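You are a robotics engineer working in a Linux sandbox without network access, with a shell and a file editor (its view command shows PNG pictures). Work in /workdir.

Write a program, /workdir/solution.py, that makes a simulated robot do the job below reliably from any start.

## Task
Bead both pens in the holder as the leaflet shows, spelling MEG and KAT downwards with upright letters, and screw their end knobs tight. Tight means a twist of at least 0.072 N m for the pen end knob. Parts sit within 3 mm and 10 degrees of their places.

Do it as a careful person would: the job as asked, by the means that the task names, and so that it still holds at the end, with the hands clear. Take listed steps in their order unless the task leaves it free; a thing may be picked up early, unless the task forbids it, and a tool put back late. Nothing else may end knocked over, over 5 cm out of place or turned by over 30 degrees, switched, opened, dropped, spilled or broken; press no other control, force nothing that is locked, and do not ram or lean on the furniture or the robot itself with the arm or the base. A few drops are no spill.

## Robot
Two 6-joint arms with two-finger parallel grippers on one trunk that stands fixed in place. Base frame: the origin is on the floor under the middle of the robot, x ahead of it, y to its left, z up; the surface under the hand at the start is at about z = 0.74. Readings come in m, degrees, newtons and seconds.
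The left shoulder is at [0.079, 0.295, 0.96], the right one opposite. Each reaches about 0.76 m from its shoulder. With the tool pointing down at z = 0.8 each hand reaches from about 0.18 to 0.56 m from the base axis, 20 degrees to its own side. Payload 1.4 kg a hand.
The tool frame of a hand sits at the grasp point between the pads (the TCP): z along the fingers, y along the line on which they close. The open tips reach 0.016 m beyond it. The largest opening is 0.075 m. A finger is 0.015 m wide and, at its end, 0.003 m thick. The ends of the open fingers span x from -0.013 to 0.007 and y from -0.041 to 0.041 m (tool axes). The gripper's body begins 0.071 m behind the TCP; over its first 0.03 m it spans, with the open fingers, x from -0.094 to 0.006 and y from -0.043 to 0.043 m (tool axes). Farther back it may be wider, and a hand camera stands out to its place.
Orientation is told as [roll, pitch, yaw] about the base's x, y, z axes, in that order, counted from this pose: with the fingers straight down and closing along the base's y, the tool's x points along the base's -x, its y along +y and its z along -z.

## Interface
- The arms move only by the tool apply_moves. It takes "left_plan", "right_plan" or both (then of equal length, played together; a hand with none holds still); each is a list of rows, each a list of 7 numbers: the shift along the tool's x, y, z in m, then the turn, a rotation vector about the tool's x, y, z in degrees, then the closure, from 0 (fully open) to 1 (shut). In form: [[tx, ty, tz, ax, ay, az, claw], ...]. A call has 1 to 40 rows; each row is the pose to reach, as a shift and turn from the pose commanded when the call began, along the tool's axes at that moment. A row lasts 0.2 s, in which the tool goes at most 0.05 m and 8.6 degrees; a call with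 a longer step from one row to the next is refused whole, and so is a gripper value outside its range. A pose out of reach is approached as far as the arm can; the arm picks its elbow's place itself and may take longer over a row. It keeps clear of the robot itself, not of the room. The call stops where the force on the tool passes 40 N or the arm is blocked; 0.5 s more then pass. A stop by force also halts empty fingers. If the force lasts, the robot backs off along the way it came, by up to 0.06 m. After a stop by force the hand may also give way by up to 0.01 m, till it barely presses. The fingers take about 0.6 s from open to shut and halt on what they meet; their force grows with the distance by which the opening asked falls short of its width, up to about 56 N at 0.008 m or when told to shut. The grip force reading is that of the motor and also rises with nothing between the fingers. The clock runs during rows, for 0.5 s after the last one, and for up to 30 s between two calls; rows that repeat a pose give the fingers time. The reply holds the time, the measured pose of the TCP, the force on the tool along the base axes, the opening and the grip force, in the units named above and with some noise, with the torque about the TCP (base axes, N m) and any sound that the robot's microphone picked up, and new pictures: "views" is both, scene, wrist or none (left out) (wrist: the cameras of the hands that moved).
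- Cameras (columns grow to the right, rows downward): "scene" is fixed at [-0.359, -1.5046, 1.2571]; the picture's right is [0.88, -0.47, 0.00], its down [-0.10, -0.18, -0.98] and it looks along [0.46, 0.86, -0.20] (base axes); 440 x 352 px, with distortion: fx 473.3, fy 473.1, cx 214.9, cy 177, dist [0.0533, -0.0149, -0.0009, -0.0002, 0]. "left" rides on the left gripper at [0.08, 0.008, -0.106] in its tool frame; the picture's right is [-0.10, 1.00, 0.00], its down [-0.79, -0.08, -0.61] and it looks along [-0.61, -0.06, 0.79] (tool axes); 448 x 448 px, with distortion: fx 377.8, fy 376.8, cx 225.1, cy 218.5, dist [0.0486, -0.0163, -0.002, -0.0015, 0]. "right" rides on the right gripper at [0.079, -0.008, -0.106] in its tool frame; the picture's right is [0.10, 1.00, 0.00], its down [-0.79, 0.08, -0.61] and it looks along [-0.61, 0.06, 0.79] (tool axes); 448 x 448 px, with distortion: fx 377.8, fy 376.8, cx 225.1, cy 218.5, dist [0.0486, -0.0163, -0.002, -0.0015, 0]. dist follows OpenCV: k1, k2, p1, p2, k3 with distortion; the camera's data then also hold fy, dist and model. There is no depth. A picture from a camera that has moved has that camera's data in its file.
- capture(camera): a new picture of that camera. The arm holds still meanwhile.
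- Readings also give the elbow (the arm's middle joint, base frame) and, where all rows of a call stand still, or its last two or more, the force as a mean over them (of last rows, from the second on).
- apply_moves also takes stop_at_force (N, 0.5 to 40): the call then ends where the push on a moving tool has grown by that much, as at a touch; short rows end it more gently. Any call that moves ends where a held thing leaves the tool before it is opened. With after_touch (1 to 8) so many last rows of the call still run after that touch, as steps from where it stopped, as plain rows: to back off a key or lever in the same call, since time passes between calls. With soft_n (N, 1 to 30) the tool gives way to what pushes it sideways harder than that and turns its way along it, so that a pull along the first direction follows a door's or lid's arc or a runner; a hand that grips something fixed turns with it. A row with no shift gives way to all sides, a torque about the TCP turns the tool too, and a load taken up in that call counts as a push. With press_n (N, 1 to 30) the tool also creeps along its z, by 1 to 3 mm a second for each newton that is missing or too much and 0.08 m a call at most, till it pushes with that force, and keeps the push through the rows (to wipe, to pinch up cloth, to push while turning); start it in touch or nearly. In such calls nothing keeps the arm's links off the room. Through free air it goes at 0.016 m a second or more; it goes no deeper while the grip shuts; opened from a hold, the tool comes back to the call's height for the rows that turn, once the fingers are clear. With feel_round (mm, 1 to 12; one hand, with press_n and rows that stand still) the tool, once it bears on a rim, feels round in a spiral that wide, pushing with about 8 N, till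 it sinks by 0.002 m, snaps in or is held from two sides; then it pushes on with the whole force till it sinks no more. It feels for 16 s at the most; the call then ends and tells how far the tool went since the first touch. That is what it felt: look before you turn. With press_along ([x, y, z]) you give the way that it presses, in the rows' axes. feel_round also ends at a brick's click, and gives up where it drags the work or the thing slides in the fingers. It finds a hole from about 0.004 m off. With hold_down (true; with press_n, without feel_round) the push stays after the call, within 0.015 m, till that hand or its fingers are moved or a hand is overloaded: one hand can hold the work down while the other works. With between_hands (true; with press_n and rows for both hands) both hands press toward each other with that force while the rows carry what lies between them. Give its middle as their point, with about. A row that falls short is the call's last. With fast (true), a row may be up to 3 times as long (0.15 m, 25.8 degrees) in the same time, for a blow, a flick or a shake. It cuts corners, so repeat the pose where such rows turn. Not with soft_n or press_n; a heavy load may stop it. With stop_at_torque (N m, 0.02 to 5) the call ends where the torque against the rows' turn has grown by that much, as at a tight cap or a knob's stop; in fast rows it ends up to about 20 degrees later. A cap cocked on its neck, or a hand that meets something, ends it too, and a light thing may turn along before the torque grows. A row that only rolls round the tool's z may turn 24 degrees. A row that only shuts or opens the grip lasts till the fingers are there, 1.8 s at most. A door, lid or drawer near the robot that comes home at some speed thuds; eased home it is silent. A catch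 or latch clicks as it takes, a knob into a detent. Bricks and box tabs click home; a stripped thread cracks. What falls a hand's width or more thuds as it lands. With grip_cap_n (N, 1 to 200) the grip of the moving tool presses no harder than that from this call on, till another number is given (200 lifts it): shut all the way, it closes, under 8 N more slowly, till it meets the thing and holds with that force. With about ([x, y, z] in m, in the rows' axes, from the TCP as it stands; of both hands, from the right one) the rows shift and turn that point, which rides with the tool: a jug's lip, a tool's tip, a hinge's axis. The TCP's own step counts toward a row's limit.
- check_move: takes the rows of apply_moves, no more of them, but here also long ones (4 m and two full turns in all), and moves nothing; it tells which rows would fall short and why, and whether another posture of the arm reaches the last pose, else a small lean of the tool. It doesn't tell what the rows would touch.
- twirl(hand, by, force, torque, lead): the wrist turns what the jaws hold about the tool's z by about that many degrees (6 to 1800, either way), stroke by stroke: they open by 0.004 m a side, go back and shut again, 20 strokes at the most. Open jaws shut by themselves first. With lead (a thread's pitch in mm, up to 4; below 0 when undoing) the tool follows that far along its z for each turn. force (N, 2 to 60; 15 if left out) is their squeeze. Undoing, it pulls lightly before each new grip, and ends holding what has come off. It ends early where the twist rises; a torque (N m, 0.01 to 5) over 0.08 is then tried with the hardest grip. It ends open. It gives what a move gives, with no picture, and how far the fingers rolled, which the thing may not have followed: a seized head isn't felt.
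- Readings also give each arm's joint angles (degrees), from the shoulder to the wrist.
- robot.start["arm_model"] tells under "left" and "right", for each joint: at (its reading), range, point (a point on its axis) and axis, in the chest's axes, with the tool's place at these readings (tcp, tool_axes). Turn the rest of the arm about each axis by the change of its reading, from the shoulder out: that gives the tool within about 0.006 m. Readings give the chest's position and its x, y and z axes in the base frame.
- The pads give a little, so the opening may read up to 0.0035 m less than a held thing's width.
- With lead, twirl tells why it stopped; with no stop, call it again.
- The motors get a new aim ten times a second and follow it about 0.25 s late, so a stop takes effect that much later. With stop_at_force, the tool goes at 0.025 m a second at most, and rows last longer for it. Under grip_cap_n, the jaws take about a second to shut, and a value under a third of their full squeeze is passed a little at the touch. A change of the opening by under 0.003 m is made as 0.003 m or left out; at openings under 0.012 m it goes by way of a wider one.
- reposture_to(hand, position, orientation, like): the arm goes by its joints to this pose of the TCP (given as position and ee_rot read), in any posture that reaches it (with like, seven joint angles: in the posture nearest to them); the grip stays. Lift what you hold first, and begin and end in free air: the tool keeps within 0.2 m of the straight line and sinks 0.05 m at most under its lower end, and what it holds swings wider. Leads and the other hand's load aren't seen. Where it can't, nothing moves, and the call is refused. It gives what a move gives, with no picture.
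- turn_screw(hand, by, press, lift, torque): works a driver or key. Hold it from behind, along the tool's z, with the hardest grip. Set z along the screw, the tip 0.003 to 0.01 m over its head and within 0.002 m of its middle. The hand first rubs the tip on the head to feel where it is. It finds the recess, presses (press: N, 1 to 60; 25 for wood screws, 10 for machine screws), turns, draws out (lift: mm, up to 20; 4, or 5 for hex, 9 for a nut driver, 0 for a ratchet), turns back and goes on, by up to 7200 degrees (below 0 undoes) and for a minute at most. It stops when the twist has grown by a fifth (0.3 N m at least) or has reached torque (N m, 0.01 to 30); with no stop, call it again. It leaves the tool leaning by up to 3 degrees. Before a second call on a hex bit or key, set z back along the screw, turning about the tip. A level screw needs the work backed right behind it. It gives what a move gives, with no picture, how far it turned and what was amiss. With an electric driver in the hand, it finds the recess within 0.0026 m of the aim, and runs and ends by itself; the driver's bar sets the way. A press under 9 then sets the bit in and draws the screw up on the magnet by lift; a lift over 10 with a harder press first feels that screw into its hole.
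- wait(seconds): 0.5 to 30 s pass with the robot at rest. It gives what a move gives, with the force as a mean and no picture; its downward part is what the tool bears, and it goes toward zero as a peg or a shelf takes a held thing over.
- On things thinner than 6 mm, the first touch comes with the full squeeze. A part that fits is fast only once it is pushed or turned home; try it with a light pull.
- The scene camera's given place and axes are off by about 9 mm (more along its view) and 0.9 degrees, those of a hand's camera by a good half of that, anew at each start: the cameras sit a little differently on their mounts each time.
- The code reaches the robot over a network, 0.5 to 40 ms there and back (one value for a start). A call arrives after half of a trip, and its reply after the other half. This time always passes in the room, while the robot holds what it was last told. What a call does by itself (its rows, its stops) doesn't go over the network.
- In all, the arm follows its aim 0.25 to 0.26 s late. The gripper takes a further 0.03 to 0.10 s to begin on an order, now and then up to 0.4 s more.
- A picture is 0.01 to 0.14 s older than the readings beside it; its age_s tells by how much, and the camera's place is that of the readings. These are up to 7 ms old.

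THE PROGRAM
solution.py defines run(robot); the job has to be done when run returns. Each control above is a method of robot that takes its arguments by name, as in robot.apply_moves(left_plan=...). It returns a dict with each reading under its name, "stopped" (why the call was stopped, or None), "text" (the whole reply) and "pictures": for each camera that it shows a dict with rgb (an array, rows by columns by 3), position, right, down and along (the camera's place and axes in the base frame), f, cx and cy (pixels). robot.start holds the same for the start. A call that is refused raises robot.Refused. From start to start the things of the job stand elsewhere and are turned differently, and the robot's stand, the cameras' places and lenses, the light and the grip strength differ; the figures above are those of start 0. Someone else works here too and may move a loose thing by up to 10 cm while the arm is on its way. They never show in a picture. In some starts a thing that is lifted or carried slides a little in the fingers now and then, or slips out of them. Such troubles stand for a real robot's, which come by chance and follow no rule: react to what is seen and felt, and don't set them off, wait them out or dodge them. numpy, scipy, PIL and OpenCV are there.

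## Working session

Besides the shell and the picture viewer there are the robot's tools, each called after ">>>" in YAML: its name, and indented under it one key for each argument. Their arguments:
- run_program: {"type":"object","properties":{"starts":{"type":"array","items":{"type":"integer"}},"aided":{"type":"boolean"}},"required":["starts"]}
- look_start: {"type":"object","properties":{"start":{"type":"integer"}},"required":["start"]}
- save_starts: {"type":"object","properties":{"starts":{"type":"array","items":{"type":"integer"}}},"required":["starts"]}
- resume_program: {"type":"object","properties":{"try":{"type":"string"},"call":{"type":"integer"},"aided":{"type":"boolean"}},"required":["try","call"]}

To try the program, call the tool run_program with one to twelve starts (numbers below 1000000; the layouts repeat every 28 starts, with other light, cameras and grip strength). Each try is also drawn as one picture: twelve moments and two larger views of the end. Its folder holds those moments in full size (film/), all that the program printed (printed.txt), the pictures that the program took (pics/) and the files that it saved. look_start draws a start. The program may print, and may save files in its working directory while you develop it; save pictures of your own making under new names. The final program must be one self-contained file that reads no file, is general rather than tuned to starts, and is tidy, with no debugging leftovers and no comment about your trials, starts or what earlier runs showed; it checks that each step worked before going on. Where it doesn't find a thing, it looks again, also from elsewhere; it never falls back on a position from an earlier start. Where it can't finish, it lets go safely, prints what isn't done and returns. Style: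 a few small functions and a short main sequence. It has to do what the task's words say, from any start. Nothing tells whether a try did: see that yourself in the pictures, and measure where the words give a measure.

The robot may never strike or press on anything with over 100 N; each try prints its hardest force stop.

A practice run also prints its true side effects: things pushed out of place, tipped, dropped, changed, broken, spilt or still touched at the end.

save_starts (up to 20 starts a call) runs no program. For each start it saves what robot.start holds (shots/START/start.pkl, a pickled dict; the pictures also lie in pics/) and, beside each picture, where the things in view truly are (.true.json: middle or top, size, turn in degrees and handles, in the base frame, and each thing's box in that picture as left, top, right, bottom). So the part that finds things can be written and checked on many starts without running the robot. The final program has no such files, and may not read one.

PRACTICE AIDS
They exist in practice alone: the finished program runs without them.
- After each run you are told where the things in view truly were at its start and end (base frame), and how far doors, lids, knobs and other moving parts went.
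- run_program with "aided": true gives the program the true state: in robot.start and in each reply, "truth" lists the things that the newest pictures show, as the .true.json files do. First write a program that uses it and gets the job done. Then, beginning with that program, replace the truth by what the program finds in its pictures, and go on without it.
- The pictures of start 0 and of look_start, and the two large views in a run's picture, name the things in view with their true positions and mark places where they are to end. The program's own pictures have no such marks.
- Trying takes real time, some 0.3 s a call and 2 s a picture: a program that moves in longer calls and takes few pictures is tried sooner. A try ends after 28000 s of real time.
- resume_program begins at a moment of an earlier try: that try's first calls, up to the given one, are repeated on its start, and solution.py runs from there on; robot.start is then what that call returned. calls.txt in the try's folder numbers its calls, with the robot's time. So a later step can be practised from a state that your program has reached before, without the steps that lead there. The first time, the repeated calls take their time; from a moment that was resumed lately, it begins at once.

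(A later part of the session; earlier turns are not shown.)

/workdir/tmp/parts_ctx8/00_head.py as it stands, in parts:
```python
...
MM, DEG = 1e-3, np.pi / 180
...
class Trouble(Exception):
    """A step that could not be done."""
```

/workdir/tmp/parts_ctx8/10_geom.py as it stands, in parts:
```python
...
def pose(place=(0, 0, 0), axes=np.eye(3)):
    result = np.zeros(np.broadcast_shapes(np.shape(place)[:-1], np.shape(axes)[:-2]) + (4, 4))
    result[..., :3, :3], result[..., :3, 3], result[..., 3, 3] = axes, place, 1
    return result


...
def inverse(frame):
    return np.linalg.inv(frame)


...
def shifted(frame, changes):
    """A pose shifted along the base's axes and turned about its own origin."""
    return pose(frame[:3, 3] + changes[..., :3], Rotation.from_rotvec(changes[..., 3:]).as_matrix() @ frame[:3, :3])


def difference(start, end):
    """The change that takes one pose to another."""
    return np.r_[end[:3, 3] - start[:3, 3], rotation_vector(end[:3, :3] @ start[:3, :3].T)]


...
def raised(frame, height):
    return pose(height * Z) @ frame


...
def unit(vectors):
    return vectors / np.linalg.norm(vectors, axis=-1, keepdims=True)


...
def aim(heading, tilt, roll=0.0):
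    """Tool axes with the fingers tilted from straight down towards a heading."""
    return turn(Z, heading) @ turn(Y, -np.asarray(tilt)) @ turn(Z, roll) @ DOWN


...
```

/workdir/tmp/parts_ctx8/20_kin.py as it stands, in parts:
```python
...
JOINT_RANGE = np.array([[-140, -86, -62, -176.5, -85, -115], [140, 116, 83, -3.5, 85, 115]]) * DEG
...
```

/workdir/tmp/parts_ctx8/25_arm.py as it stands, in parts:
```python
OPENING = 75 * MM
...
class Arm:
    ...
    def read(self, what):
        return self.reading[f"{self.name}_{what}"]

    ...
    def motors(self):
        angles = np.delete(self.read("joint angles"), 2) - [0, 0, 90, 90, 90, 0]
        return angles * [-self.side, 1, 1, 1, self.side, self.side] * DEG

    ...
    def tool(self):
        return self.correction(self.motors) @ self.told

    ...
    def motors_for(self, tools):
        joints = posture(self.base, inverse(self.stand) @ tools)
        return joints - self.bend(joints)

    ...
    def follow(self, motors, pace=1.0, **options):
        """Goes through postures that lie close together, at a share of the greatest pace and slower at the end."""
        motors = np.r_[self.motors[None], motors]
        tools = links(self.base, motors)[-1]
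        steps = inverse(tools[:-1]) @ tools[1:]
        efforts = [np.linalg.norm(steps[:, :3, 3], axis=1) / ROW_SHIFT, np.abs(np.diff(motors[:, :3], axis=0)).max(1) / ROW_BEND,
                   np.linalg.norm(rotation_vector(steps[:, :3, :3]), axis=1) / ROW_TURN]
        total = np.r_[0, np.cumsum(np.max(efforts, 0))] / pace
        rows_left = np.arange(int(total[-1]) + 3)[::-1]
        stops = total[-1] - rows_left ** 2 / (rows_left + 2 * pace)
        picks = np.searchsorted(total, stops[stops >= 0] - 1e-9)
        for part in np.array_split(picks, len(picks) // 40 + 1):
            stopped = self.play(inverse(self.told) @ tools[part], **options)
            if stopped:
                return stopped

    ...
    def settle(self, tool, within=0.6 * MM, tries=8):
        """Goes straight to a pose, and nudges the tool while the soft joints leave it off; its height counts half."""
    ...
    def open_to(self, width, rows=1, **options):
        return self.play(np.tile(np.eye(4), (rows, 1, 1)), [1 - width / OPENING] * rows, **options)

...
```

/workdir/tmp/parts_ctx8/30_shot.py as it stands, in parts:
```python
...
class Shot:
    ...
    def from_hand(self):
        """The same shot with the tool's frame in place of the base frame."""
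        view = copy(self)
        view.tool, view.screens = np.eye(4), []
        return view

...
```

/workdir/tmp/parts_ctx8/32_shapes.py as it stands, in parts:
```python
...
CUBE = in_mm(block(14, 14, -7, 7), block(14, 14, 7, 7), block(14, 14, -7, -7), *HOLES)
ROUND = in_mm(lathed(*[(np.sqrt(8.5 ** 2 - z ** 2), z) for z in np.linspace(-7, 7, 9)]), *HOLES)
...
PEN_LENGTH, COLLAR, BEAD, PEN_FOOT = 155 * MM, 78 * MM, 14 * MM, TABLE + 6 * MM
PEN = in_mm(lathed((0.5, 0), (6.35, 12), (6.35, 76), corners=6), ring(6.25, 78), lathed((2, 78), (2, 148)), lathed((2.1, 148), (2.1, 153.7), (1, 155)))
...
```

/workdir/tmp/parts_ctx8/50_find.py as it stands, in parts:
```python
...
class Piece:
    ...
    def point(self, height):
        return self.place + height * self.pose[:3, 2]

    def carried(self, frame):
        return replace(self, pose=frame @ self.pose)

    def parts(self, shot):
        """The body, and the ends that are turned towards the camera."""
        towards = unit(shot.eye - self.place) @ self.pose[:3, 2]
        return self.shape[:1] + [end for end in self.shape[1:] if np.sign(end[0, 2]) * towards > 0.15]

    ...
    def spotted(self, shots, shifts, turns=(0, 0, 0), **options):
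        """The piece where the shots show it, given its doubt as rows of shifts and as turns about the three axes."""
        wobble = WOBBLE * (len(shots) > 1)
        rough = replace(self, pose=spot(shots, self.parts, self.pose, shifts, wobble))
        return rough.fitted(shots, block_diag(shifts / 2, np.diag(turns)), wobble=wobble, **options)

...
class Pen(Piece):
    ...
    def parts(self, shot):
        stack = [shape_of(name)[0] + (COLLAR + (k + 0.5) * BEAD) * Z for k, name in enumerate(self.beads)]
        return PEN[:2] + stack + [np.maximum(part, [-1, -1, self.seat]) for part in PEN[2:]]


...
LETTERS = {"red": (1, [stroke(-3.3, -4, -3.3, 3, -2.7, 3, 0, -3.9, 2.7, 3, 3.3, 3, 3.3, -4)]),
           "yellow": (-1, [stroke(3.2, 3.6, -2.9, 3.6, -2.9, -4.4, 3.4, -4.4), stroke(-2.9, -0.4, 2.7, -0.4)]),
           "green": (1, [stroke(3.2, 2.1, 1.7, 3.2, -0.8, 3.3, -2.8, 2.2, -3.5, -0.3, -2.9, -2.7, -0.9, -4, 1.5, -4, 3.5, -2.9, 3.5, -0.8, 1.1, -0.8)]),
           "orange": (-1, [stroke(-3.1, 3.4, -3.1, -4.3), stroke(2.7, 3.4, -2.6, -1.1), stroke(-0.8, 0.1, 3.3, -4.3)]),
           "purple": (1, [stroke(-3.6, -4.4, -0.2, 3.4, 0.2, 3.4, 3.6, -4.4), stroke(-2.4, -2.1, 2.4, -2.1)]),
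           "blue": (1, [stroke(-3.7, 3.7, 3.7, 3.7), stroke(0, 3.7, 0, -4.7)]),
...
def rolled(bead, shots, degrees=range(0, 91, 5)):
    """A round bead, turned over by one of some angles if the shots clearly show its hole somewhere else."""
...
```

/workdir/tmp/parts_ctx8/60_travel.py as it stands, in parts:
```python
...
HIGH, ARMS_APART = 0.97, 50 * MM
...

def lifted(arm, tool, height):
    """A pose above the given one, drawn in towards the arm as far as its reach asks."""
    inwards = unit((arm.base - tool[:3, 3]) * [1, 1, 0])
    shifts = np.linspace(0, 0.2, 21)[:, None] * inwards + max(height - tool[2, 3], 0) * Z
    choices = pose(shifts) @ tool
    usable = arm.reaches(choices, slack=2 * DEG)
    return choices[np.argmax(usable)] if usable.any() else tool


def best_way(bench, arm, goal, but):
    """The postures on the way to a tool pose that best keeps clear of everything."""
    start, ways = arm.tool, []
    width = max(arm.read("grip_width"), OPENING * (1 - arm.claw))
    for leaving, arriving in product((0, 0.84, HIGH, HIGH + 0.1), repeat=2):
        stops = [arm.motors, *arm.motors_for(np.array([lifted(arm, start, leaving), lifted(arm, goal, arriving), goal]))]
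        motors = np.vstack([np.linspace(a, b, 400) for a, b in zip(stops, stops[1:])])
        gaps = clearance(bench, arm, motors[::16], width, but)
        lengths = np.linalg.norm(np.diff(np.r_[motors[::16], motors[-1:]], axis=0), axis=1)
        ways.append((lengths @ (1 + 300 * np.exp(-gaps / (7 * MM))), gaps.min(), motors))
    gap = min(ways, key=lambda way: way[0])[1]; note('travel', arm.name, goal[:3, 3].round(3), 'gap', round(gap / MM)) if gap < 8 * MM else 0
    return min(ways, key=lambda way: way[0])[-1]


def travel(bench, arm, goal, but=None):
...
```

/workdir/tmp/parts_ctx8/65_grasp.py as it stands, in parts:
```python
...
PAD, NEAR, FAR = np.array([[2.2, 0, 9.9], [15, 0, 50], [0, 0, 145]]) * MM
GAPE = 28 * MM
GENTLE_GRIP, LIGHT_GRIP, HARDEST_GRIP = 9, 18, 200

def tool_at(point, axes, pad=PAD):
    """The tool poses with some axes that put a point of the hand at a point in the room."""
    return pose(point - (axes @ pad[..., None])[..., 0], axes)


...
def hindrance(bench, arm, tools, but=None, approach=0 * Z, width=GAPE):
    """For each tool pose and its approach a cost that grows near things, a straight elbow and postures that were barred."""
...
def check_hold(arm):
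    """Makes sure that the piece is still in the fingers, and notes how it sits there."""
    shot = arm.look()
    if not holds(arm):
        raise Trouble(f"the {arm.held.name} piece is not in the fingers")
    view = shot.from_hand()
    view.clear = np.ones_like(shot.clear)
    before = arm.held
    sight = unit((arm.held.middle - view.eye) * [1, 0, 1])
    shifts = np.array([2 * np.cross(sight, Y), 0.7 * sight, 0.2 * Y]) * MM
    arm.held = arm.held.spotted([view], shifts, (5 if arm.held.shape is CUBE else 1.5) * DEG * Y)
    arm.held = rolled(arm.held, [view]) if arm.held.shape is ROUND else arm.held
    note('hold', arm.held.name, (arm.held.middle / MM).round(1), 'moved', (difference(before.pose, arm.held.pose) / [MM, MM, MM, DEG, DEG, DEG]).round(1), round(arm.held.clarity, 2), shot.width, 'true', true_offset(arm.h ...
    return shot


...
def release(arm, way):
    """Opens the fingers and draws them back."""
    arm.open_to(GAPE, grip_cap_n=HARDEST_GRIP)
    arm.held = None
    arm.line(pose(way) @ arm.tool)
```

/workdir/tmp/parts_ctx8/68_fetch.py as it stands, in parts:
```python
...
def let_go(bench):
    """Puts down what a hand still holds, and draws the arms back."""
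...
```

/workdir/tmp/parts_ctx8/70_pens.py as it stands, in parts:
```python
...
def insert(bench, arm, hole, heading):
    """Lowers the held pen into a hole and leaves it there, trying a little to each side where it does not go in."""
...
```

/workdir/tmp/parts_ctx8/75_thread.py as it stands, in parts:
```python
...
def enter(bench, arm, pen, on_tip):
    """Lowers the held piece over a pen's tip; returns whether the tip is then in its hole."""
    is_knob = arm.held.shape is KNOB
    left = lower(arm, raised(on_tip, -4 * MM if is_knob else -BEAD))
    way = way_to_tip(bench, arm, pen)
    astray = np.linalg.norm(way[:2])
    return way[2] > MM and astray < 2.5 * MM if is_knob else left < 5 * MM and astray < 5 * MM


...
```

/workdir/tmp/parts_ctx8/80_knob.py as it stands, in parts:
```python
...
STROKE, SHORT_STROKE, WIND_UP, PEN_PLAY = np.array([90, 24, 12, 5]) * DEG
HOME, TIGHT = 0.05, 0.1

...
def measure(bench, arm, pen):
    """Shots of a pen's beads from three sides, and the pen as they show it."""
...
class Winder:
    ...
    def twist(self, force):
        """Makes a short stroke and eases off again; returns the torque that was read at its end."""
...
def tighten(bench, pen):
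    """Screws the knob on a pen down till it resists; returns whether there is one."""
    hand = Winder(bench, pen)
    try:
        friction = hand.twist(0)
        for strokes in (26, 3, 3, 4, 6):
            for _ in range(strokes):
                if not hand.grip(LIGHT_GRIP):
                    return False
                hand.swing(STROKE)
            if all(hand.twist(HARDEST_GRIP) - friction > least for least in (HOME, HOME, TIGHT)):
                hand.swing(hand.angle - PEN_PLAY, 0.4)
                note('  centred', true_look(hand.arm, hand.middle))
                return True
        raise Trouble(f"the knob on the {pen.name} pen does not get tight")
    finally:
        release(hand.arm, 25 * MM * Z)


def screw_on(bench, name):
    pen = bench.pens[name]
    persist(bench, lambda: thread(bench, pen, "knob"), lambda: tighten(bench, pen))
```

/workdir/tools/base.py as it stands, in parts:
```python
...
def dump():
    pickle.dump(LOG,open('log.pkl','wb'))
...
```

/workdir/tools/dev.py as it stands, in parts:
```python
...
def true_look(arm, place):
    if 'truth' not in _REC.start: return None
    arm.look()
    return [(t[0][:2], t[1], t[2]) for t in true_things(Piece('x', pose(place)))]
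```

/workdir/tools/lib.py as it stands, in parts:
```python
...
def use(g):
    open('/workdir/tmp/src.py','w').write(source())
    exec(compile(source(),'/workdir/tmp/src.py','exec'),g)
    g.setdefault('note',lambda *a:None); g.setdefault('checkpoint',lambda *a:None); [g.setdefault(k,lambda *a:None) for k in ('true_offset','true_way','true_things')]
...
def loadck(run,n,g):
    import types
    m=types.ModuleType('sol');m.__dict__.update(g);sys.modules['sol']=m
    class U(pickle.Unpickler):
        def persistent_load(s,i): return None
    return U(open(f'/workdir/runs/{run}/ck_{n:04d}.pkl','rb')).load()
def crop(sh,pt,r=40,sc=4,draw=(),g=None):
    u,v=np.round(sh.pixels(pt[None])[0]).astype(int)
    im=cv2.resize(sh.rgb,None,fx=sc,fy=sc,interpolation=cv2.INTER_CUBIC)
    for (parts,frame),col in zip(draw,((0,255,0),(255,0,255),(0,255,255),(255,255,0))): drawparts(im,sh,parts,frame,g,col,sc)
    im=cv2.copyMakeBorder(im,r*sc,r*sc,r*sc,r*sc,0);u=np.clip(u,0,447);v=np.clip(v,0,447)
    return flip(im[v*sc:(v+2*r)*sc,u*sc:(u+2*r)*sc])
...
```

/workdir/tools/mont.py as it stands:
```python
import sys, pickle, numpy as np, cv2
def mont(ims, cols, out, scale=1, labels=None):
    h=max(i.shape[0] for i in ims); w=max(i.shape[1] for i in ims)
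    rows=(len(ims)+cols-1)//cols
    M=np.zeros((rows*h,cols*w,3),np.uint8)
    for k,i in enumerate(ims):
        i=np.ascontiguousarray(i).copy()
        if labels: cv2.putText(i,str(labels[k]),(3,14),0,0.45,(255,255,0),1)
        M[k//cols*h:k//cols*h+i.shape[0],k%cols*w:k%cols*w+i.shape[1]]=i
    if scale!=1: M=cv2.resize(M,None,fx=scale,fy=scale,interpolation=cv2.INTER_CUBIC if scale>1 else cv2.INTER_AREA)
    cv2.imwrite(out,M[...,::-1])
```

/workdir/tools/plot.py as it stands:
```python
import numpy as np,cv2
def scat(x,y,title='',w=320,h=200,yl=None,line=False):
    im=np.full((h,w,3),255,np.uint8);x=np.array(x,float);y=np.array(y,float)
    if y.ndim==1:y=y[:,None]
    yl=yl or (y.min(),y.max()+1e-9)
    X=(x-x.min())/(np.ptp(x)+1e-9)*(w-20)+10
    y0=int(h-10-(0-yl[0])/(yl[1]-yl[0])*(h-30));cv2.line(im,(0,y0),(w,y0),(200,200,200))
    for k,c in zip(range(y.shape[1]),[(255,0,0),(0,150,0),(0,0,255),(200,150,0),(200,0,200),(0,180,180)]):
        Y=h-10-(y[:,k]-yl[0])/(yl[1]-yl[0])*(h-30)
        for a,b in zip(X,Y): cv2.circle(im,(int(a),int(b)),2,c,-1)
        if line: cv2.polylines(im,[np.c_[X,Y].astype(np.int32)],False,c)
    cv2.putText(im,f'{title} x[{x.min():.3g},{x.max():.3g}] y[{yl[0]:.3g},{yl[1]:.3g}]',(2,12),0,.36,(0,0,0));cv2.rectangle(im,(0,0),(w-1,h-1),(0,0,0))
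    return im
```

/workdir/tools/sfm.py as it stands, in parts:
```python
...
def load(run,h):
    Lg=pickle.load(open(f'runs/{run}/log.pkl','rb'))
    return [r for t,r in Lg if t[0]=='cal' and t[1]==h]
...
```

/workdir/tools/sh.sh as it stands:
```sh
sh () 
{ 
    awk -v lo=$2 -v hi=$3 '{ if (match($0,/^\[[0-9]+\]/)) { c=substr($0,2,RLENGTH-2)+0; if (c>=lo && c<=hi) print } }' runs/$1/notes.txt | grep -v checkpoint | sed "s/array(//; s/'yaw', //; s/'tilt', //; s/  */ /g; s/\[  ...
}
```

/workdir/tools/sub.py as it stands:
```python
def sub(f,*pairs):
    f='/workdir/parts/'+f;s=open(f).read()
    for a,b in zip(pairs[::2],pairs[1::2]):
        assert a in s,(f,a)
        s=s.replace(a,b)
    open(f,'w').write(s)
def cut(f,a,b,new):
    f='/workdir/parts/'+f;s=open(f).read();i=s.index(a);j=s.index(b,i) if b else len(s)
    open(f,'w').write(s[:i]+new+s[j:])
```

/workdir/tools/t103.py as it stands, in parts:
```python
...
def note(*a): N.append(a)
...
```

```bash
cd /workdir; cat > tmp/q2.py <<'E'
import re,glob,sys,numpy as np
def nums(s): return np.array([float(x) for x in re.findall(r'-?\d+\.?\d*',s)])
rows=[]
for f in sorted(glob.glob('runs/02[79]_*/notes.txt')):
    L=open(f).read().split('\n'); low=None; name=''; prev=None
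    for i,l in enumerate(L):
        if '] lower' in l: low=(nums(l.split('lower')[1].split(']')[0]),i)
        if '] hold' in l: name=l.split()[2]
        if ' way ' in l and 'true' in l:
            w=nums(l.split('way')[1].split(']')[0]); t=l.split('true')[1]
            t=nums(t.split(']')[0]) if 'array' in t else np.full(3,np.nan)
            if low and i-low[1]<8: 
                missed=any('MISSED' in x for x in L[i:i+3])
                rows.append((f[5:-10],l.split()[0],name,low[0],w,t,missed,prev))
            low=None; prev=(w,t)
print(len(rows))
for r in rows:
    if r[6] or np.hypot(*r[5][:2])>3 or np.hypot(*r[4][:2])>4: print(r[0],r[1],r[2],'low',r[3],'way',r[4],'T',r[5],'MISS' if r[6] else '','| before',r[7][0],r[7][1])
E
python tmp/q2.py | sed 's/  */ /g; s/\[ /[/g; s/\. / /g; s/_start/s/'
```

```text
158
027s79 [200] black low [-0.9 0.8 1.6] way [0.9 0.4 6 ] T [1 1 14.] MISS | before [-0.8 0 -4.1] [-1 0 -3.]
027s79 [232] black low [1.2 0.2 3.1] way [-16.6 -0.5 21.8] T [1 0 12.] MISS | before [0.7 -1.7 -6.5] [2 -2 -6.]
027s79 [253] black low [-0.2 -0.2 1.5] way [4.3 0.6 9.2] T [1 1 13.] MISS | before [-0.3 0.6 -3.9] [0 0 -3.]
027s79 [582] yellow low [-0.3 0.1 1.3] way [6.6 -0.6 9.2] T [1 -2 13.] MISS | before [-0.2 0.1 -5.9] [0 -2 -5.]
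027s79 [604] yellow low [-0 -0.5 0.5] way [6.8 -0.5 20.8] T [1 -2 16.] MISS | before [0.3 0.3 -5.4] [1 -2 -3.]
027s79 [857] orange low [6.7 2.1 11.2] way [0.6 -3 0.4] T [-2 -3 2.] MISS | before [-0.3 -0.1 -5.4] [2 0 -4.]
027s81 [228] white low [4.6 -0.2 6.7] way [-6.4 -0.9 8.4] T [-7 -1 15.] MISS | before [0.5 0.2 -4.9] [0 0 3.]
027s81 [250] white low [9.1 -2.5 13.6] way [-6.6 2.6 6.8] T [-6 2 12.] MISS | before [-0.1 0.8 -4.1] [1 1 4.]
027s81 [266] white low [7.8 -2.1 13 ] way [-0.7 -0.1 -2.1] T [-4 1 6.] MISS | before [-0.3 0.1 -4.9] [0 0 2.]
027s82 [289] blue low [-0.5 0.7 2.2] way [1.1 0.5 16.3] T [3 1 13.] | before [0.2 -0.2 -4.4] [2 0 -3.]
027s82 [554] white low [-0.5 -0 -1.3] way [1.3 0.3 15.1] T [-1 -3 16.] | before [0.4 0.2 -5.8] [-1 -2 -6.]
027s88 [146] white low [-0.6 1.2 -0.3] way [4.9 -0.7 12.9] T [-1 -1 16.] MISS | before [-0.3 0.5 -4.8] [-2 0 -4.]
027s88 [175] white low [-0.7 0.5 -1.2] way [-11.9 -2.2 18.5] T [-7 -2 17.] MISS | before [-0.1 0 -4.8] [-4 0 -2.]
027s93 [182] white low [3 0.5 2.7] way [-8.1 -4.8 13.3] T [-6 -4 13.] MISS | before [0.1 -0.1 -5.1] [-1 -2 -3.]
027s94 [694] knob low [0.4 -0.9 1.4] way [0.4 0.2 1.5] T [-3 1 3.] | before [-0.2 0.4 -4.4] [-2 1 -3.]
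029s103 [352] yellow low [7.4 -2.2 11.2] way [-1 -0.2 -0.8] T [-5 1 1.] MISS | before [0.2 -0.6 -3.8] [0 -1 -3.]
029s103 [466] red low [-0.2 -1 14.8] way [0.2 0.7 -1 ] T [2 2 0.] MISS | before [-0.3 0.5 -4.4] [2 1 -4.]
029s112 [489] purple low [-0.9 0 1.2] way [-0.9 -0.1 12.8] T [3 1 14.] | before [0.1 -0.3 -3.9] [2 1 -3.]
029s112 [1010] knob low [0 -0.4 2 ] way [3 -0.2 1 ] T [1 2 4.] MISS | before [-0.3 -0.4 -4.6] [0 2 -3.]
029s112 [1031] knob low [0.1 0.2 3.5] way [-1.4 0.2 0.1] T [2 2 3.] MISS | before [0.3 0.4 -6.2] [3 2 -2.]
029s112 [1044] knob low [2 0.1 3.7] way [0.7 0.2 0.3] T [0 0 3.] MISS | before [-0.4 -0.4 -4.4] [1 -1 -1.]
029s116 [444] purple low [6.7 -3.3 12.8] way [-2.8 -0.2 0.8] T [-3 0 1.] MISS | before [-0.3 0.4 -4.6] [2 -2 -5.]
029s116 [464] purple low [0 0.7 14.9] way [-0.1 0.5 -0.4] T [-2 0 0.] MISS | before [-0.6 0.1 -4.2] [-2 0 -4.]
029s116 [615] orange low [-0.4 -0 -1.2] way [-5.9 -0.6 16.3] T [-1 -1 16.] MISS | before [0.7 -0.2 -5.4] [0 -2 -5.]
029s116 [1042] knob low [1.1 0.4 2.4] way [0.2 -0.3 2.4] T [-3 -1 3.] | before [-0.5 0.3 -4.5] [-3 -1 -3.]
029s122 [227] green low [-0.5 0.7 0.9] way [-0.3 -0.7 13 ] T [1 -3 13.] | before [0.3 -0.2 -4.3] [1 -2 -4.]
029s122 [278] blue low [5.9 -2.7 11.3] way [2.3 2.6 -1 ] T [-3 2 1.] MISS | before [0.2 0.6 -5.7] [1 -2 -4.]
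029s122 [470] red low [-0.2 -0.4 1.5] way [-0.2 -0.4 12.1] T [1 -3 13.] | before [-0.1 -0.3 -3.2] [1 -3 -2.]
029s122 [717] white low [1.5 -0.4 5 ] way [3.9 -0.3 4.6] T [-1 -1 10.] MISS | before [1 0.4 -4.5] [0 -2 -2.]
029s122 [910] knob low [0.3 -0.1 2 ] way [0.6 -0.2 0.9] T [-3 0 3.] MISS | before [0.1 0.2 -4 ] [-3 0 -2.]
029s122 [953] knob low [3.1 -1.3 5.7] way [-0.1 -0.2 2 ] T [-4 1 4.] | before [0.4 0 -13.3] [-1 1 3.]
029s122 [1201] knob low [0.8 0.8 1.3] way [-0.9 -0.6 0.3] T [-3 1 3.] MISS | before [0 0.2 -4.1] [-2 1 -3.]
029s85 [646] white low [1.2 0.7 15.3] way [0.5 0.2 0.3] T [-1 0 2.] MISS | before [-0.1 0.3 -4.8] [-1 0 -3.]
029s95 [310] blue low [11.2 -2.5 16.3] way [-14.4 2.2 -1.9] T [-13 2 0.] MISS | before [2.3 1.2 -5.5] [1 1 -4.]
029s95 [339] blue low [-1.2 0.7 -0.3] way [-6.3 -0.1 18.2] T [0 0 14.] MISS | before [1.9 0.3 -4.5] [1 0 -3.]
029s95 [376] blue low [9.7 -2.8 11.6] way [-2.6 4.4 -1.8] T [-6 5 1.] MISS | before [-3.7 -2 -3 ] [-1 -2 -1.]
029s95 [517] purple low [7.5 -3.4 11.1] way [-1.3 -0.1 14.4] T [2 0 15.] MISS | before [0.1 0.4 -5.5] [3 -1 -5.]
029s95 [553] purple low [14.1 -4.3 15.2] way [-7.9 4.8 -1 ] T [-8 5 0.] MISS | before [-0.7 -2.5 -4.4] [3 -3 -3.]
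029s95 [585] purple low [9.5 -1.7 13.8] way [-9 3.6 -1.1] T [-9 4 0.] MISS | before [0.2 -1.6 -3.8] [0 -2 -3.]
029s95 [649] purple low [-0.2 -0.1 0.9] way [-2.4 -0.1 13.9] T [-3 -1 15.] | before [0.9 1.8 -5 ] [-2 1 -4.]
```

```bash
cd /workdir; sed -n '/^class Piece/,/^class Pen/p' parts/50_find.py; cat parts/35_fit.py
```

```text
class Piece:
    """A bead or a knob; the z of its pose runs along its hole, towards its proper top."""
    name: str
    pose: np.ndarray
    clarity: float = 0.0
    sure: bool = False
    crowded: bool = False

    @property
    def shape(self):
        return shape_of(self.name)

    @property
    def place(self):
        return self.pose[:3, 3]

    @property
    def middle(self):
        """The point by which it is taken."""
        return self.place

    @property
    def flats(self):
        """The directions, in its own frame, in which the pads can lie flat on it."""
        return np.r_[np.eye(3), -np.eye(3)] if self.shape is CUBE else ring(1, corners=72)

    @property
    def best_lean(self):
        """The tilt of the tool that suits it best."""
        return (47 if self.shape is PEN else 42 if self.shape is KNOB else 33) * DEG

    @property
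    def mouth(self):
        return self.point(self.shape[0][:, 2].min())

    @property
    def stands(self):
        return (abs(self.pose[2, 2]) if self.shape is ROUND else self.pose[2, 2]) > 0.9

    def point(self, height):
        return self.place + height * self.pose[:3, 2]

    def carried(self, frame):
        return replace(self, pose=frame @ self.pose)

    def parts(self, shot):
        """The body, and the ends that are turned towards the camera."""
        towards = unit(shot.eye - self.place) @ self.pose[:3, 2]
        return self.shape[:1] + [end for end in self.shape[1:] if np.sign(end[0, 2]) * towards > 0.15]

    def fitted(self, shots, doubt, **options):
        frame, clarity = fit(shots, self.parts, self.pose, doubt, **options)
        return replace(self, pose=frame, clarity=clarity)

    def spotted(self, shots, shifts, turns=(0, 0, 0), **options):
        """The piece where the shots show it, given its doubt as rows of shifts and as turns about the three axes."""
        wobble = WOBBLE * (len(shots) > 1)
        rough = replace(self, pose=spot(shots, self.parts, self.pose, shifts, wobble))
        return rough.fitted(shots, block_diag(shifts / 2, np.diag(turns)), wobble=wobble, **options)

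    def sighted(self, shot, doubt, turns=(0, 0, 0)):
        """The piece where one shot shows it; its distance from the camera is left as it was."""
        return self.spotted([shot], doubt * across(self.middle - shot.eye), turns)


@dataclass(eq=False)
class Pen(Piece):
# ---------------------------------------------------------------- fitting shapes to edges

WOBBLE = 2


def outline(shot, parts, frame, most=90):
    """Points along the outlines of a shape's parts, in its own frame, and the normals there in the picture."""
    points, normals = [], []
    for part in parts:
        pixels = shot.pixels(carry(frame, part))
        corners = cv2.convexHull(pixels.astype(np.float32), returnPoints=False)[:, 0]
        corners = np.r_[corners, corners[0]]
        sides = np.diff(pixels[corners], axis=0)
        way = np.r_[0, np.cumsum(np.linalg.norm(sides, axis=1))]
        stops = np.linspace(0, way[-1], int(np.clip(way[-1] / 1.5, 8, most)), endpoint=False)
        points.append(np.stack([np.interp(stops, way, column) for column in part[corners].T], -1))
        normals.append(unit(sides[np.searchsorted(way, stops, "right") - 1] @ [[0, -1], [1, 0]]))
    points, normals = np.vstack(points), np.vstack(normals)
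    seen = shot.sees(carry(frame, points))
    return points[seen], normals[seen]


def fit(shots, parts, guess, doubt, reach=2.0, wobble=WOBBLE, most=90):
    """The pose near a guess that lays a shape's outlines on the edges in the shots, and how clearly they show there.

    doubt is the spread of the guess, as six numbers or as independent rows of shift and turn. Edges are
    sought within reach pixels at first, and each shot as a whole may lie off by wobble pixels.
    """
    doubt = np.diag(doubt) if np.ndim(doubt) == 1 else np.asarray(doubt)
    size, probes = len(doubt), np.linspace(-2.5, 2.5, 21)[:, None]
    state, nudges = np.zeros(size + 2 * len(shots)), np.r_[np.zeros((1, size)), 0.01 * np.eye(size)]
    for blur in np.r_[np.geomspace(reach, 0.6, int(4 + 4 * np.log(reach / 0.6))), 0.6, 0.6]:
        frames = shifted(guess, (state[:size] + nudges) @ doubt)
        pull, stiffness, agreements = -state, np.eye(len(state)), [np.zeros(5)]
        for k, shot in enumerate(shots):
            points, normals = outline(shot, parts(shot) if callable(parts) else parts, frames[0], most)
            if not len(points):
                continue
            own = slice(size + 2 * k, size + 2 * k + 2)
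            pixels = shot.pixels(carry(frames, points)) + wobble * state[own]
            rates = np.zeros((len(points), len(state)))
            rates[:, :size], rates[:, own] = ((pixels[1:] - pixels[0]) * normals).sum(-1).T / 0.01, wobble * normals
            energy = shot.edges(pixels[0] + blur * probes[..., None] * normals, normals)
            belief = (1 + energy) * np.exp(-probes ** 2 / 2)
            belief /= belief.sum(0)
            middle = (belief * probes).sum(0)
            sharpness = np.clip(1 - (belief * (probes - middle) ** 2).sum(0), 0.3, 1)
            pull = pull + rates.T @ middle / blur
            stiffness = stiffness + (rates.T * sharpness) @ rates / blur ** 2
            agreements.append(shot.agreement(pixels[0], normals))
        state = state + np.linalg.solve(stiffness, pull)
    return shifted(guess, state[:size] @ doubt), np.concatenate(agreements).mean()


def spot(shots, parts, guess, doubt, wobble):
    """The guess, shifted by up to three times each row of doubt, to where its outlines agree best with the shots."""
    steps = np.stack(all_ways(*[np.linspace(-3, 3, 2 * int(np.linalg.norm(row) / 0.15 / MM) + 3) for row in doubt]), -1)
    places, scores = guess[:3, 3] + steps @ doubt, -0.015 * (steps ** 2).sum(1)
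    for shot in shots:
        points, normals = outline(shot, parts(shot) if callable(parts) else parts, guess, 60)
        if len(points):
            moves = shot.pixels(places) - shot.pixels(guess[:3, 3])
            low, high = moves.min(0) - 1, moves.max(0) + 2
            shifts = np.stack(np.meshgrid(*map(np.arange, low, high)), -1)
            sums = shot.agreement(shot.pixels(carry(guess, points)) + shifts[:, :, None], normals).mean(-1)
            sums = cv2.dilate(np.float32(sums), cv2.getStructuringElement(cv2.MORPH_ELLIPSE, (2 * wobble + 1,) * 2))
            scores = scores + sample(sums, moves - low) / len(shots)
    return pose(places[np.argmax(scores)], guess[:3, :3])


def upright(across, up=0.0, yaw=0.0, lean=0.0):
    """The doubt about a standing thing's pose."""
    return np.array([across, across, up, lean, lean, yaw])
```

```bash
cd /workdir; cat > tmp/q3.py <<'E'
import re,glob,numpy as np
tot={}
for f in sorted(glob.glob('runs/029_*/notes.txt')):
    seq=[]
    def flush():
        global seq
        if seq:
            k='cube' if seq[0][1] not in('white','black','knob','pink','teal') else seq[0][1] if seq[0][1]=='knob' else 'pen' if seq[0][1] in('pink','teal') else 'round'
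            e=np.array([abs(s[3]-s[4]) for s in seq[1:] if s[3] is not None] or [0]); t=tot.setdefault(k,[]); t.append(np.median(e))
            if k in('cube','knob') and (e>=4).sum()>=2: print(f[10:-10],seq[0][0],seq[0][1],' '.join(f'{s[2]:.2f}:{s[3]}/{s[4]}' for s in seq[:14]))
        seq=[]
    for l in open(f):
        if '  at ' in l: flush()
        if '] hold' in l:
            m=re.search(r"\] (0\.\d+|1\.0) 0\.\d+ true (.*)",l); t=re.search(r"'tilt', (\d+), (\d+)",l)
            if m and t: seq.append((l.split()[0],l.split()[2],float(m.group(1)),int(t.group(1)),int(t.group(2))))
    flush()
for k,v in tot.items(): print(k,len(v),np.percentile(v,[50,80,95]))
E
python tmp/q3.py
```

```text
tart103 [337] yellow 0.77:1/2 0.58:1/6 0.57:7/0 0.58:10/3 0.51:7/1 0.52:8/0 0.54:8/0 0.57:7/0 0.54:8/0 0.56:7/0
tart112 [994] knob 0.52:0/1 0.38:1/1 0.30:1/4 0.34:4/3 0.29:7/3 0.43:9/1 0.41:11/1 0.41:11/0 0.38:9/1 0.47:9/1 0.43:10/0 0.38:7/1
tart116 [588] orange 0.65:2/1 0.63:3/7 0.71:6/6 0.64:3/6 0.71:6/6 0.67:2/2 0.71:2/1 0.65:2/6 0.74:6/6 0.65:2/6 0.74:6/6 0.64:2/5 0.74:6/5
tart122 [250] blue 0.57:0/6 0.79:7/6 0.63:0/5 0.70:6/2 0.79:4/4 0.74:3/1 0.80:0/1 0.65:0/6 0.70:6/3 0.79:3/3 0.65:0/7 0.78:6/6
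tart122 [393] purple 0.79:0/1 0.62:1/7 0.76:8/6 0.62:1/7
tart122 [543] orange 0.73:8/10 0.82:2/10 0.77:9/0 0.75:9/0 0.77:9/0 0.78:9/0 0.77:9/1
tart87 [1006] knob 0.52:0/2 0.56:2/1 0.58:3/1 0.55:4/0 0.57:4/1 0.60:4/0
tart95 [267] blue 0.79:0/0 0.67:1/5 0.81:4/4 0.66:0/6 0.82:6/6 0.65:0/6 0.81:10/10 0.68:0/6 0.76:6/4 0.68:2/3 0.67:4/1 0.79:5/5 0.80:1/0 0.71:0/3
tart95 [487] purple 0.75:1/1 0.70:1/7 0.83:6/6 0.76:0/2 0.78:2/1 0.83:2/2 0.65:1/7 0.84:6/6 0.68:1/6 0.83:6/6 0.72:1/3 0.82:3/3 0.82:5/5 0.73:0/4
tart95 [735] orange 0.76:0/1 0.67:1/6 0.82:4/4 0.65:0/6 0.83:6/6 0.63:0/6 0.67:7/2
pen 16 [1. 1. 1.]
round 35 [ 2.    3.   54.65]
cube 53 [1.  2.  5.4]
knob 18 [1.   2.3  3.75]
```

```bash
cd /workdir; cat > tmp/q4.py <<'E'
import sys; sys.path.insert(0,'tools')
from lib import *
use(globals())
ims=[]
for a in sys.argv[1:]:
    run,c=a.split(':'); shots,held,pen=loadck(run,int(c),globals()); s=shots[0]
    ims.append(crop(s,held.place,50,3,g=globals())); ims.append(crop(s,held.place,50,3,draw=[(held.parts(s),held.pose)],g=globals()))
ims=ims[::2]+ims[1::2]; n=len(ims)//2
cv2.imwrite('tmp/a.png',np.vstack([np.hstack(ims[:n]),np.hstack(ims[n:])])[...,::-1])
E
python tmp/q4.py 029_start95:282 029_start95:286 029_start122:547 029_start122:553 029_start103:352; source tools/sh.sh; sh 029_start103 337 352 | grep "hold\|way" | cut -c1-150
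```

```text
[337] hold yellow [2. -0.1 9.9] moved [-0.7 -0.1 0. 0. 0.9 0. ] 0.77 0.0129 true ([4., -2., -1.]), -33.0, 58, 1, 2)
[340] hold yellow [2.3 -0.3 10.7] moved [0.3 -0.2 0.8 0. 6.5 0. ] 0.58 0.0129 true ([2., -6., 0.]), 96.0, -173, 1, 6)
[341] way [1.3 3.3 -14.3] misfit 0 true ([1., 3., -14.]), 96.0, 1, 1)
[348] hold yellow [2.2 -0.4 11. ] moved [-0.2 -0.1 0.3 -0. -0.1 -0. ] 0.57 0.0129 true ([2., -5., 1.]), 96.0, -173, 7, 0)
[349] way [0.2 -0.6 -3.8] misfit 0 true ([0., -1., -3.]), 96.0, 7, 1)
[351] hold yellow [1.9 -0.4 11.3] moved [-0.2 -0. 0.3 0. 0. 0. ] 0.58 0.0129 true ([2., -6., 3.]), 97.0, -172, 10, 3)
[352] way [-1. -0.2 -0.8] misfit 0 true ([-5., 1., 1.]), 97.0, 10, 3)
```

View /workdir/tmp/a.png

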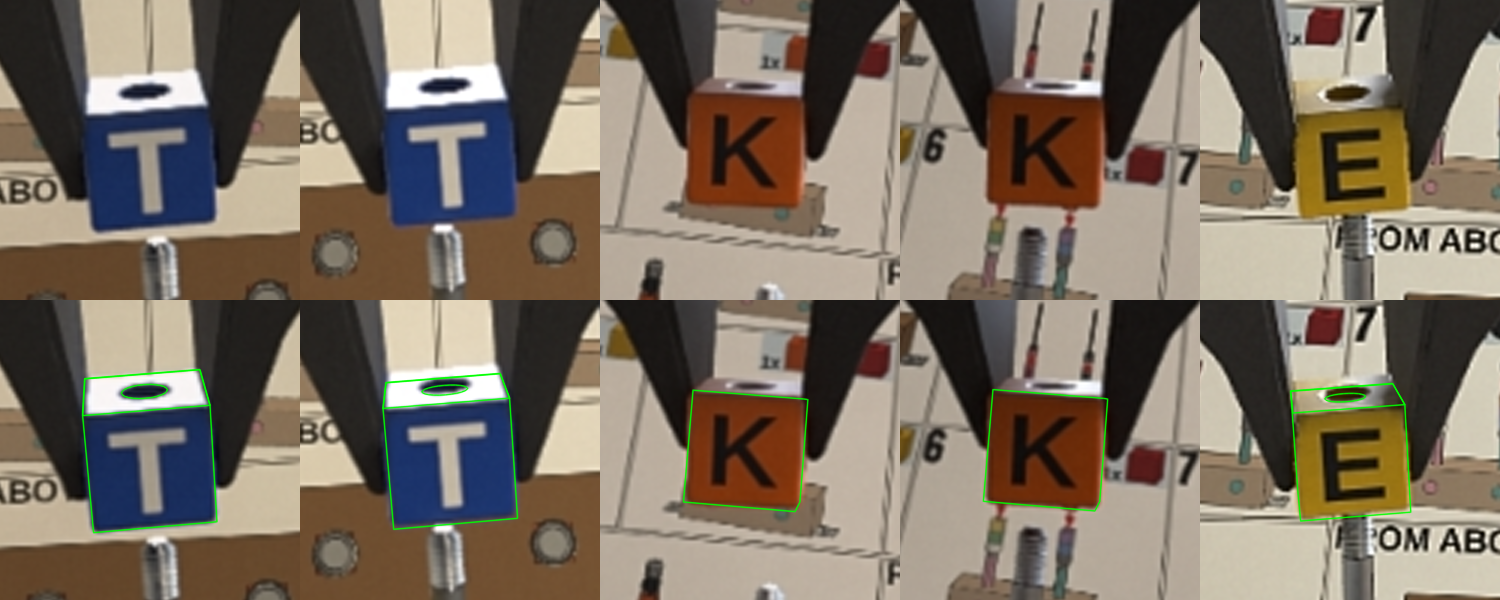

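```bash
cd /workdir; cat > tools/t110.py <<'E'
import sys,re; sys.path.insert(0,'tools')
from lib import *
use(globals())
out=[]
for f in sorted(glob.glob(f'runs/{sys.argv[1]}*/notes.txt')):
    run=f.split('/')[1]; moved=np.zeros(6); held=None
    for l in open(f):
        if '  at ' in l: moved=np.zeros(6); held=None
        if '] hold' in l:
            name=l.split()[2]; moved+=np.array([float(x) for x in re.search(r'moved \[([^]]*)\]',l).group(1).split()])
            t=re.search(r"'tilt', (\d+), (\d+)",l); tt=int(t.group(1)) if t else None; te=int(t.group(2)) if t else None
        if 'checkpoint sighted' in l and name in LETTERS+('knob',) if isinstance(LETTERS,tuple) else 'checkpoint sighted' in l and (name in LETTERS or name=='knob'):
            c=int(l[1:l.index(']')]); shots,h,pen=loadck(run,c,globals()); s=shots[0]
            first=held is None
            if first:
                held=h.carried(inverse(s.tool)); held=replace(held,pose=shifted(held.pose,-moved*[MM,MM,MM,DEG,DEG,DEG]))
            view=s.from_hand(); view.clear=np.ones_like(s.clear)
            sight=unit((held.middle-view.eye)*[1,0,1]); shifts=np.array([2*np.cross(sight,Y),0.7*sight,0.2*Y])*MM
            kept=held.spotted([view],shifts); turned=held.spotted([view],shifts,5*DEG*Y)
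            tilt=lambda p:np.degrees(np.arccos(np.clip(p.carried(s.tool).pose[2,2],-1,1)))
            out.append((run,c,name,first,tt,te,tilt(kept),tilt(turned),kept.clarity,turned.clarity,difference(kept.pose,turned.pose)[4]/DEG))
            held=kept
pickle.dump(out,open('tmp/t110.pkl','wb'))
E
time python tools/t110.py 029; python - <<'E'
import pickle,numpy as np
O=[o for o in pickle.load(open('/workdir/tmp/t110.pkl','rb')) if o[4] is not None]
for kn in (0,1):
    P=[o for o in O if (o[2]=='knob')==kn]; A=np.array([o[4:] for o in P],float)
    for k,n in ((1,'run'),(2,'kept'),(3,'turned')): e=abs(A[:,k]-A[:,0]); print(kn,n,len(e),np.percentile(e,[50,80,90,97]).round(1))
    g=A[:,5]-A[:,4]; ek=abs(A[:,2]-A[:,0]); et=abs(A[:,3]-A[:,0])
    print(' gain where turned is worse by 2.5',np.sort(g[et>ek+2.5]).round(2)[-12:]); print(' gain where better',[(P[i][0][9:],P[i][1],round(ek[i]),round(et[i]),round(g[i],2)) for i in np.where(et<ek-2.5)[0]][:30])
E
```

```text
0 run 234 [1. 3. 6. 8.]
0 kept 234 [0.4 0.7 1.1 3.9]
0 turned 234 [0.8 2.6 5.6 7.3]
 gain where turned is worse by 2.5 [-0.09 -0.08 -0.07 -0.03 -0.03 -0.01  0.12  0.16  0.26  0.26  0.26  0.26]
 gain where better []
1 run 75 [1.  3.  4.  9.6]
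1 kept 75 [0.4 1.8 2.7 4.8]
1 turned 75 [ 1.4  3.3  8.  13.8]
 gain where turned is worse by 2.5 [-0.02 -0.    0.    0.    0.01  0.01  0.01  0.01  0.02  0.02  0.02  0.04]
 gain where better [('116', 1042, 3, 0, np.float64(0.01)), ('122', 1211, 3, 0, np.float64(-0.01)), ('122', 1222, 4, 1, np.float64(-0.02)), ('122', 1227, 5, 1, np.float64(-0.01)), ('122', 1238, 5, 0, np.float64(-0.01)), ('122', 1247, 5, 0, np.float64(-0.0))]
real	0m14.650s
user	0m14.212s
sys	0m0.462s
```

```bash
cd /workdir; cat tools/sub.py; cat > tools/ed.py <<'E'
from sub import *
sub('65_grasp','''    arm.held = arm.held.spotted([view], shifts, (5 if arm.held.shape is CUBE else 1.5) * DEG * Y)
    arm.held = rolled(arm.held, [view]) if arm.held.shape is ROUND else arm.held
''','''    seen = arm.held.spotted([view], shifts, (arm.held.shape is PEN) * 1.5 * DEG * Y)
    if np.linalg.norm(seen.middle - arm.held.middle) > SLID:
        seen = seen.spotted([view], shifts, 5 * DEG * Y)
    arm.held = rolled(seen, [view]) if seen.shape is ROUND else seen
''')
sub('65_grasp','''    """Makes sure that the piece is still in the fingers, and notes how it sits there."""''','''    """Makes sure that the piece is still in the fingers, and notes how it sits there; one that has slid may have turned too."""''')
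sub('65_grasp','GAPE = 28 * MM\n','GAPE, SLID = 28 * MM, 2.8 * MM\n')
sub('75_thread','return way[2] > MM and astray < 2.5 * MM if is_knob else left < 5 * MM and astray < 5 * MM','return way[2] > 0 and astray < 3.2 * MM if is_knob else left < 6 * MM and astray < 7 * MM')
sub('25_arm','motors = np.r_[self.motors[None], motors]','motors = np.r_[np.linspace(self.motors, motors[0], 20), motors]')
cut('60_travel','def lifted(','def best_way(','''def lifted(arm, tool, height):
    """The posture for a pose that is raised to some height."""
    return arm.motors_for(raised(tool, max(height - tool[2, 3], 0)))


''')
sub('60_travel','''    for leaving, arriving in product((0, 0.84, HIGH, HIGH + 0.1), repeat=2):
        stops = [arm.motors, *arm.motors_for(np.array([lifted(arm, start, leaving), lifted(arm, goal, arriving), goal]))]
''','''    for leaving, arriving in product((0, 0.84, HIGH, HIGH + 0.1), repeat=2):
        stops = np.clip([arm.motors, lifted(arm, start, leaving), lifted(arm, goal, arriving), arm.motors_for(goal)], *JOINT_RANGE)
''')
sub('80_knob','HOME, TIGHT = 0.05, 0.1','TIGHT = 0.095')
sub('80_knob','if all(hand.twist(HARDEST_GRIP) - friction > least for least in (HOME, HOME, TIGHT)):','if np.mean([hand.twist(HARDEST_GRIP) for _ in range(3)]) - friction > TIGHT:')
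sub('80_knob','''lambda: tighten(bench, pen))
''','''lambda: tighten(bench, pen))


def pinch_cubes(bench, pen, turned):
    """Shuts the pads on a pen's three cubes, at an angle to the holder; returns how wide they then are."""
    def tool_for(seen):
        return tool_at(seen.point(COLLAR + 1.6 * BEAD), aim(bench.heading + turned, 50 * DEG))

    back = -35 * MM * bench.holder[:3, 0]
    arm = min(bench.arms, key=lambda arm: hindrance(bench, arm, tool_for(pen)[None], pen, back)[0])
    tool, arm.claw = tool_for(measure(bench, arm, pen)[1]), 1 - GAPE / OPENING
    travel(bench, arm, pose(back) @ tool)
    arm.settle(tool)
    for force in (GENTLE_GRIP, HARDEST_GRIP):
        arm.open_to(0, rows=3, grip_cap_n=force)
        note('  pinch', force, arm.read('grip_width'), true_look(arm, pen.place))
    width = arm.read("grip_width")
    release(arm, back)
    note('  pinched', true_look(arm, pen.place))
    return width


def square_cubes(bench, name):
    """Lines the letters up with the holder again. Cubes that stand corner first are pinched at an angle."""
    for turned in (0, 15 * DEG, 0, -15 * DEG, 0):
        let_go(bench)
        if 12 * MM < pinch_cubes(bench, bench.pens[name], turned) < 15.5 * MM and not turned:
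            return
    raise Trouble(f"the letters on the {name} pen do not come square")
''')
E
cd tools && python ed.py; cd ..; grep -n "def raised" -A4 parts/10_geom.py; grep -n "def aim" -A8 parts/10_geom.py
```

```text
def sub(f,*pairs):
    f='/workdir/parts/'+f;s=open(f).read()
    for a,b in zip(pairs[::2],pairs[1::2]):
        assert a in s,(f,a)
        s=s.replace(a,b)
    open(f,'w').write(s)
def cut(f,a,b,new):
    f='/workdir/parts/'+f;s=open(f).read();i=s.index(a);j=s.index(b,i) if b else len(s)
    open(f,'w').write(s[:i]+new+s[j:])
40:def raised(frame, height):
41-    return pose(height * Z) @ frame
42-
43-
44-def yaw_of(frame):
68:def aim(heading, tilt, roll=0.0):
69-    """Tool axes with the fingers tilted from straight down towards a heading."""
70-    return turn(Z, heading) @ turn(Y, -np.asarray(tilt)) @ turn(Z, roll) @ DOWN
71-
72-
73-@dataclass
74-class Box:
75-    pose: np.ndarray
76-    half: np.ndarrayTraceback (most recent call last):
  File "/workdir/tools/ed.py", line 2, in <module>
    sub('65_grasp','''    arm.held = arm.held.spotted([view], shifts, (5 if arm.held.shape is CUBE else 1.5) * DEG * Y)
    ~~~^^^^^^^^^^^^^^^^^^^^^^^^^^^^^^^^^^^^^^^^^^^^^^^^^^^^^^^^^^^^^^^^^^^^^^^^^^^^^^^^^^^^^^^^^^^^^^^^^^^^^^^^^^^^^^^^
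        arm.held = rolled(arm.held, [view]) if arm.held.shape is ROUND else arm.held
        ^^^^^^^^^^^^^^^^^^^^^^^^^^^^^^^^^^^^^^^^^^^^^^^^^^^^^^^^^^^^^^^^^^^^^^^^^^^^
    ...<3 lines>...
        arm.held = rolled(seen, [view]) if seen.shape is ROUND else seen
        ^^^^^^^^^^^^^^^^^^^^^^^^^^^^^^^^^^^^^^^^^^^^^^^^^^^^^^^^^^^^^^^^
    ''')
    ^^^^
  File "/workdir/tools/sub.py", line 2, in sub
    f='/workdir/parts/'+f;s=open(f).read()
                            ~~~~^^^
FileNotFoundError: [Errno 2] No such file or directory: '/workdir/parts/65_grasp'
```

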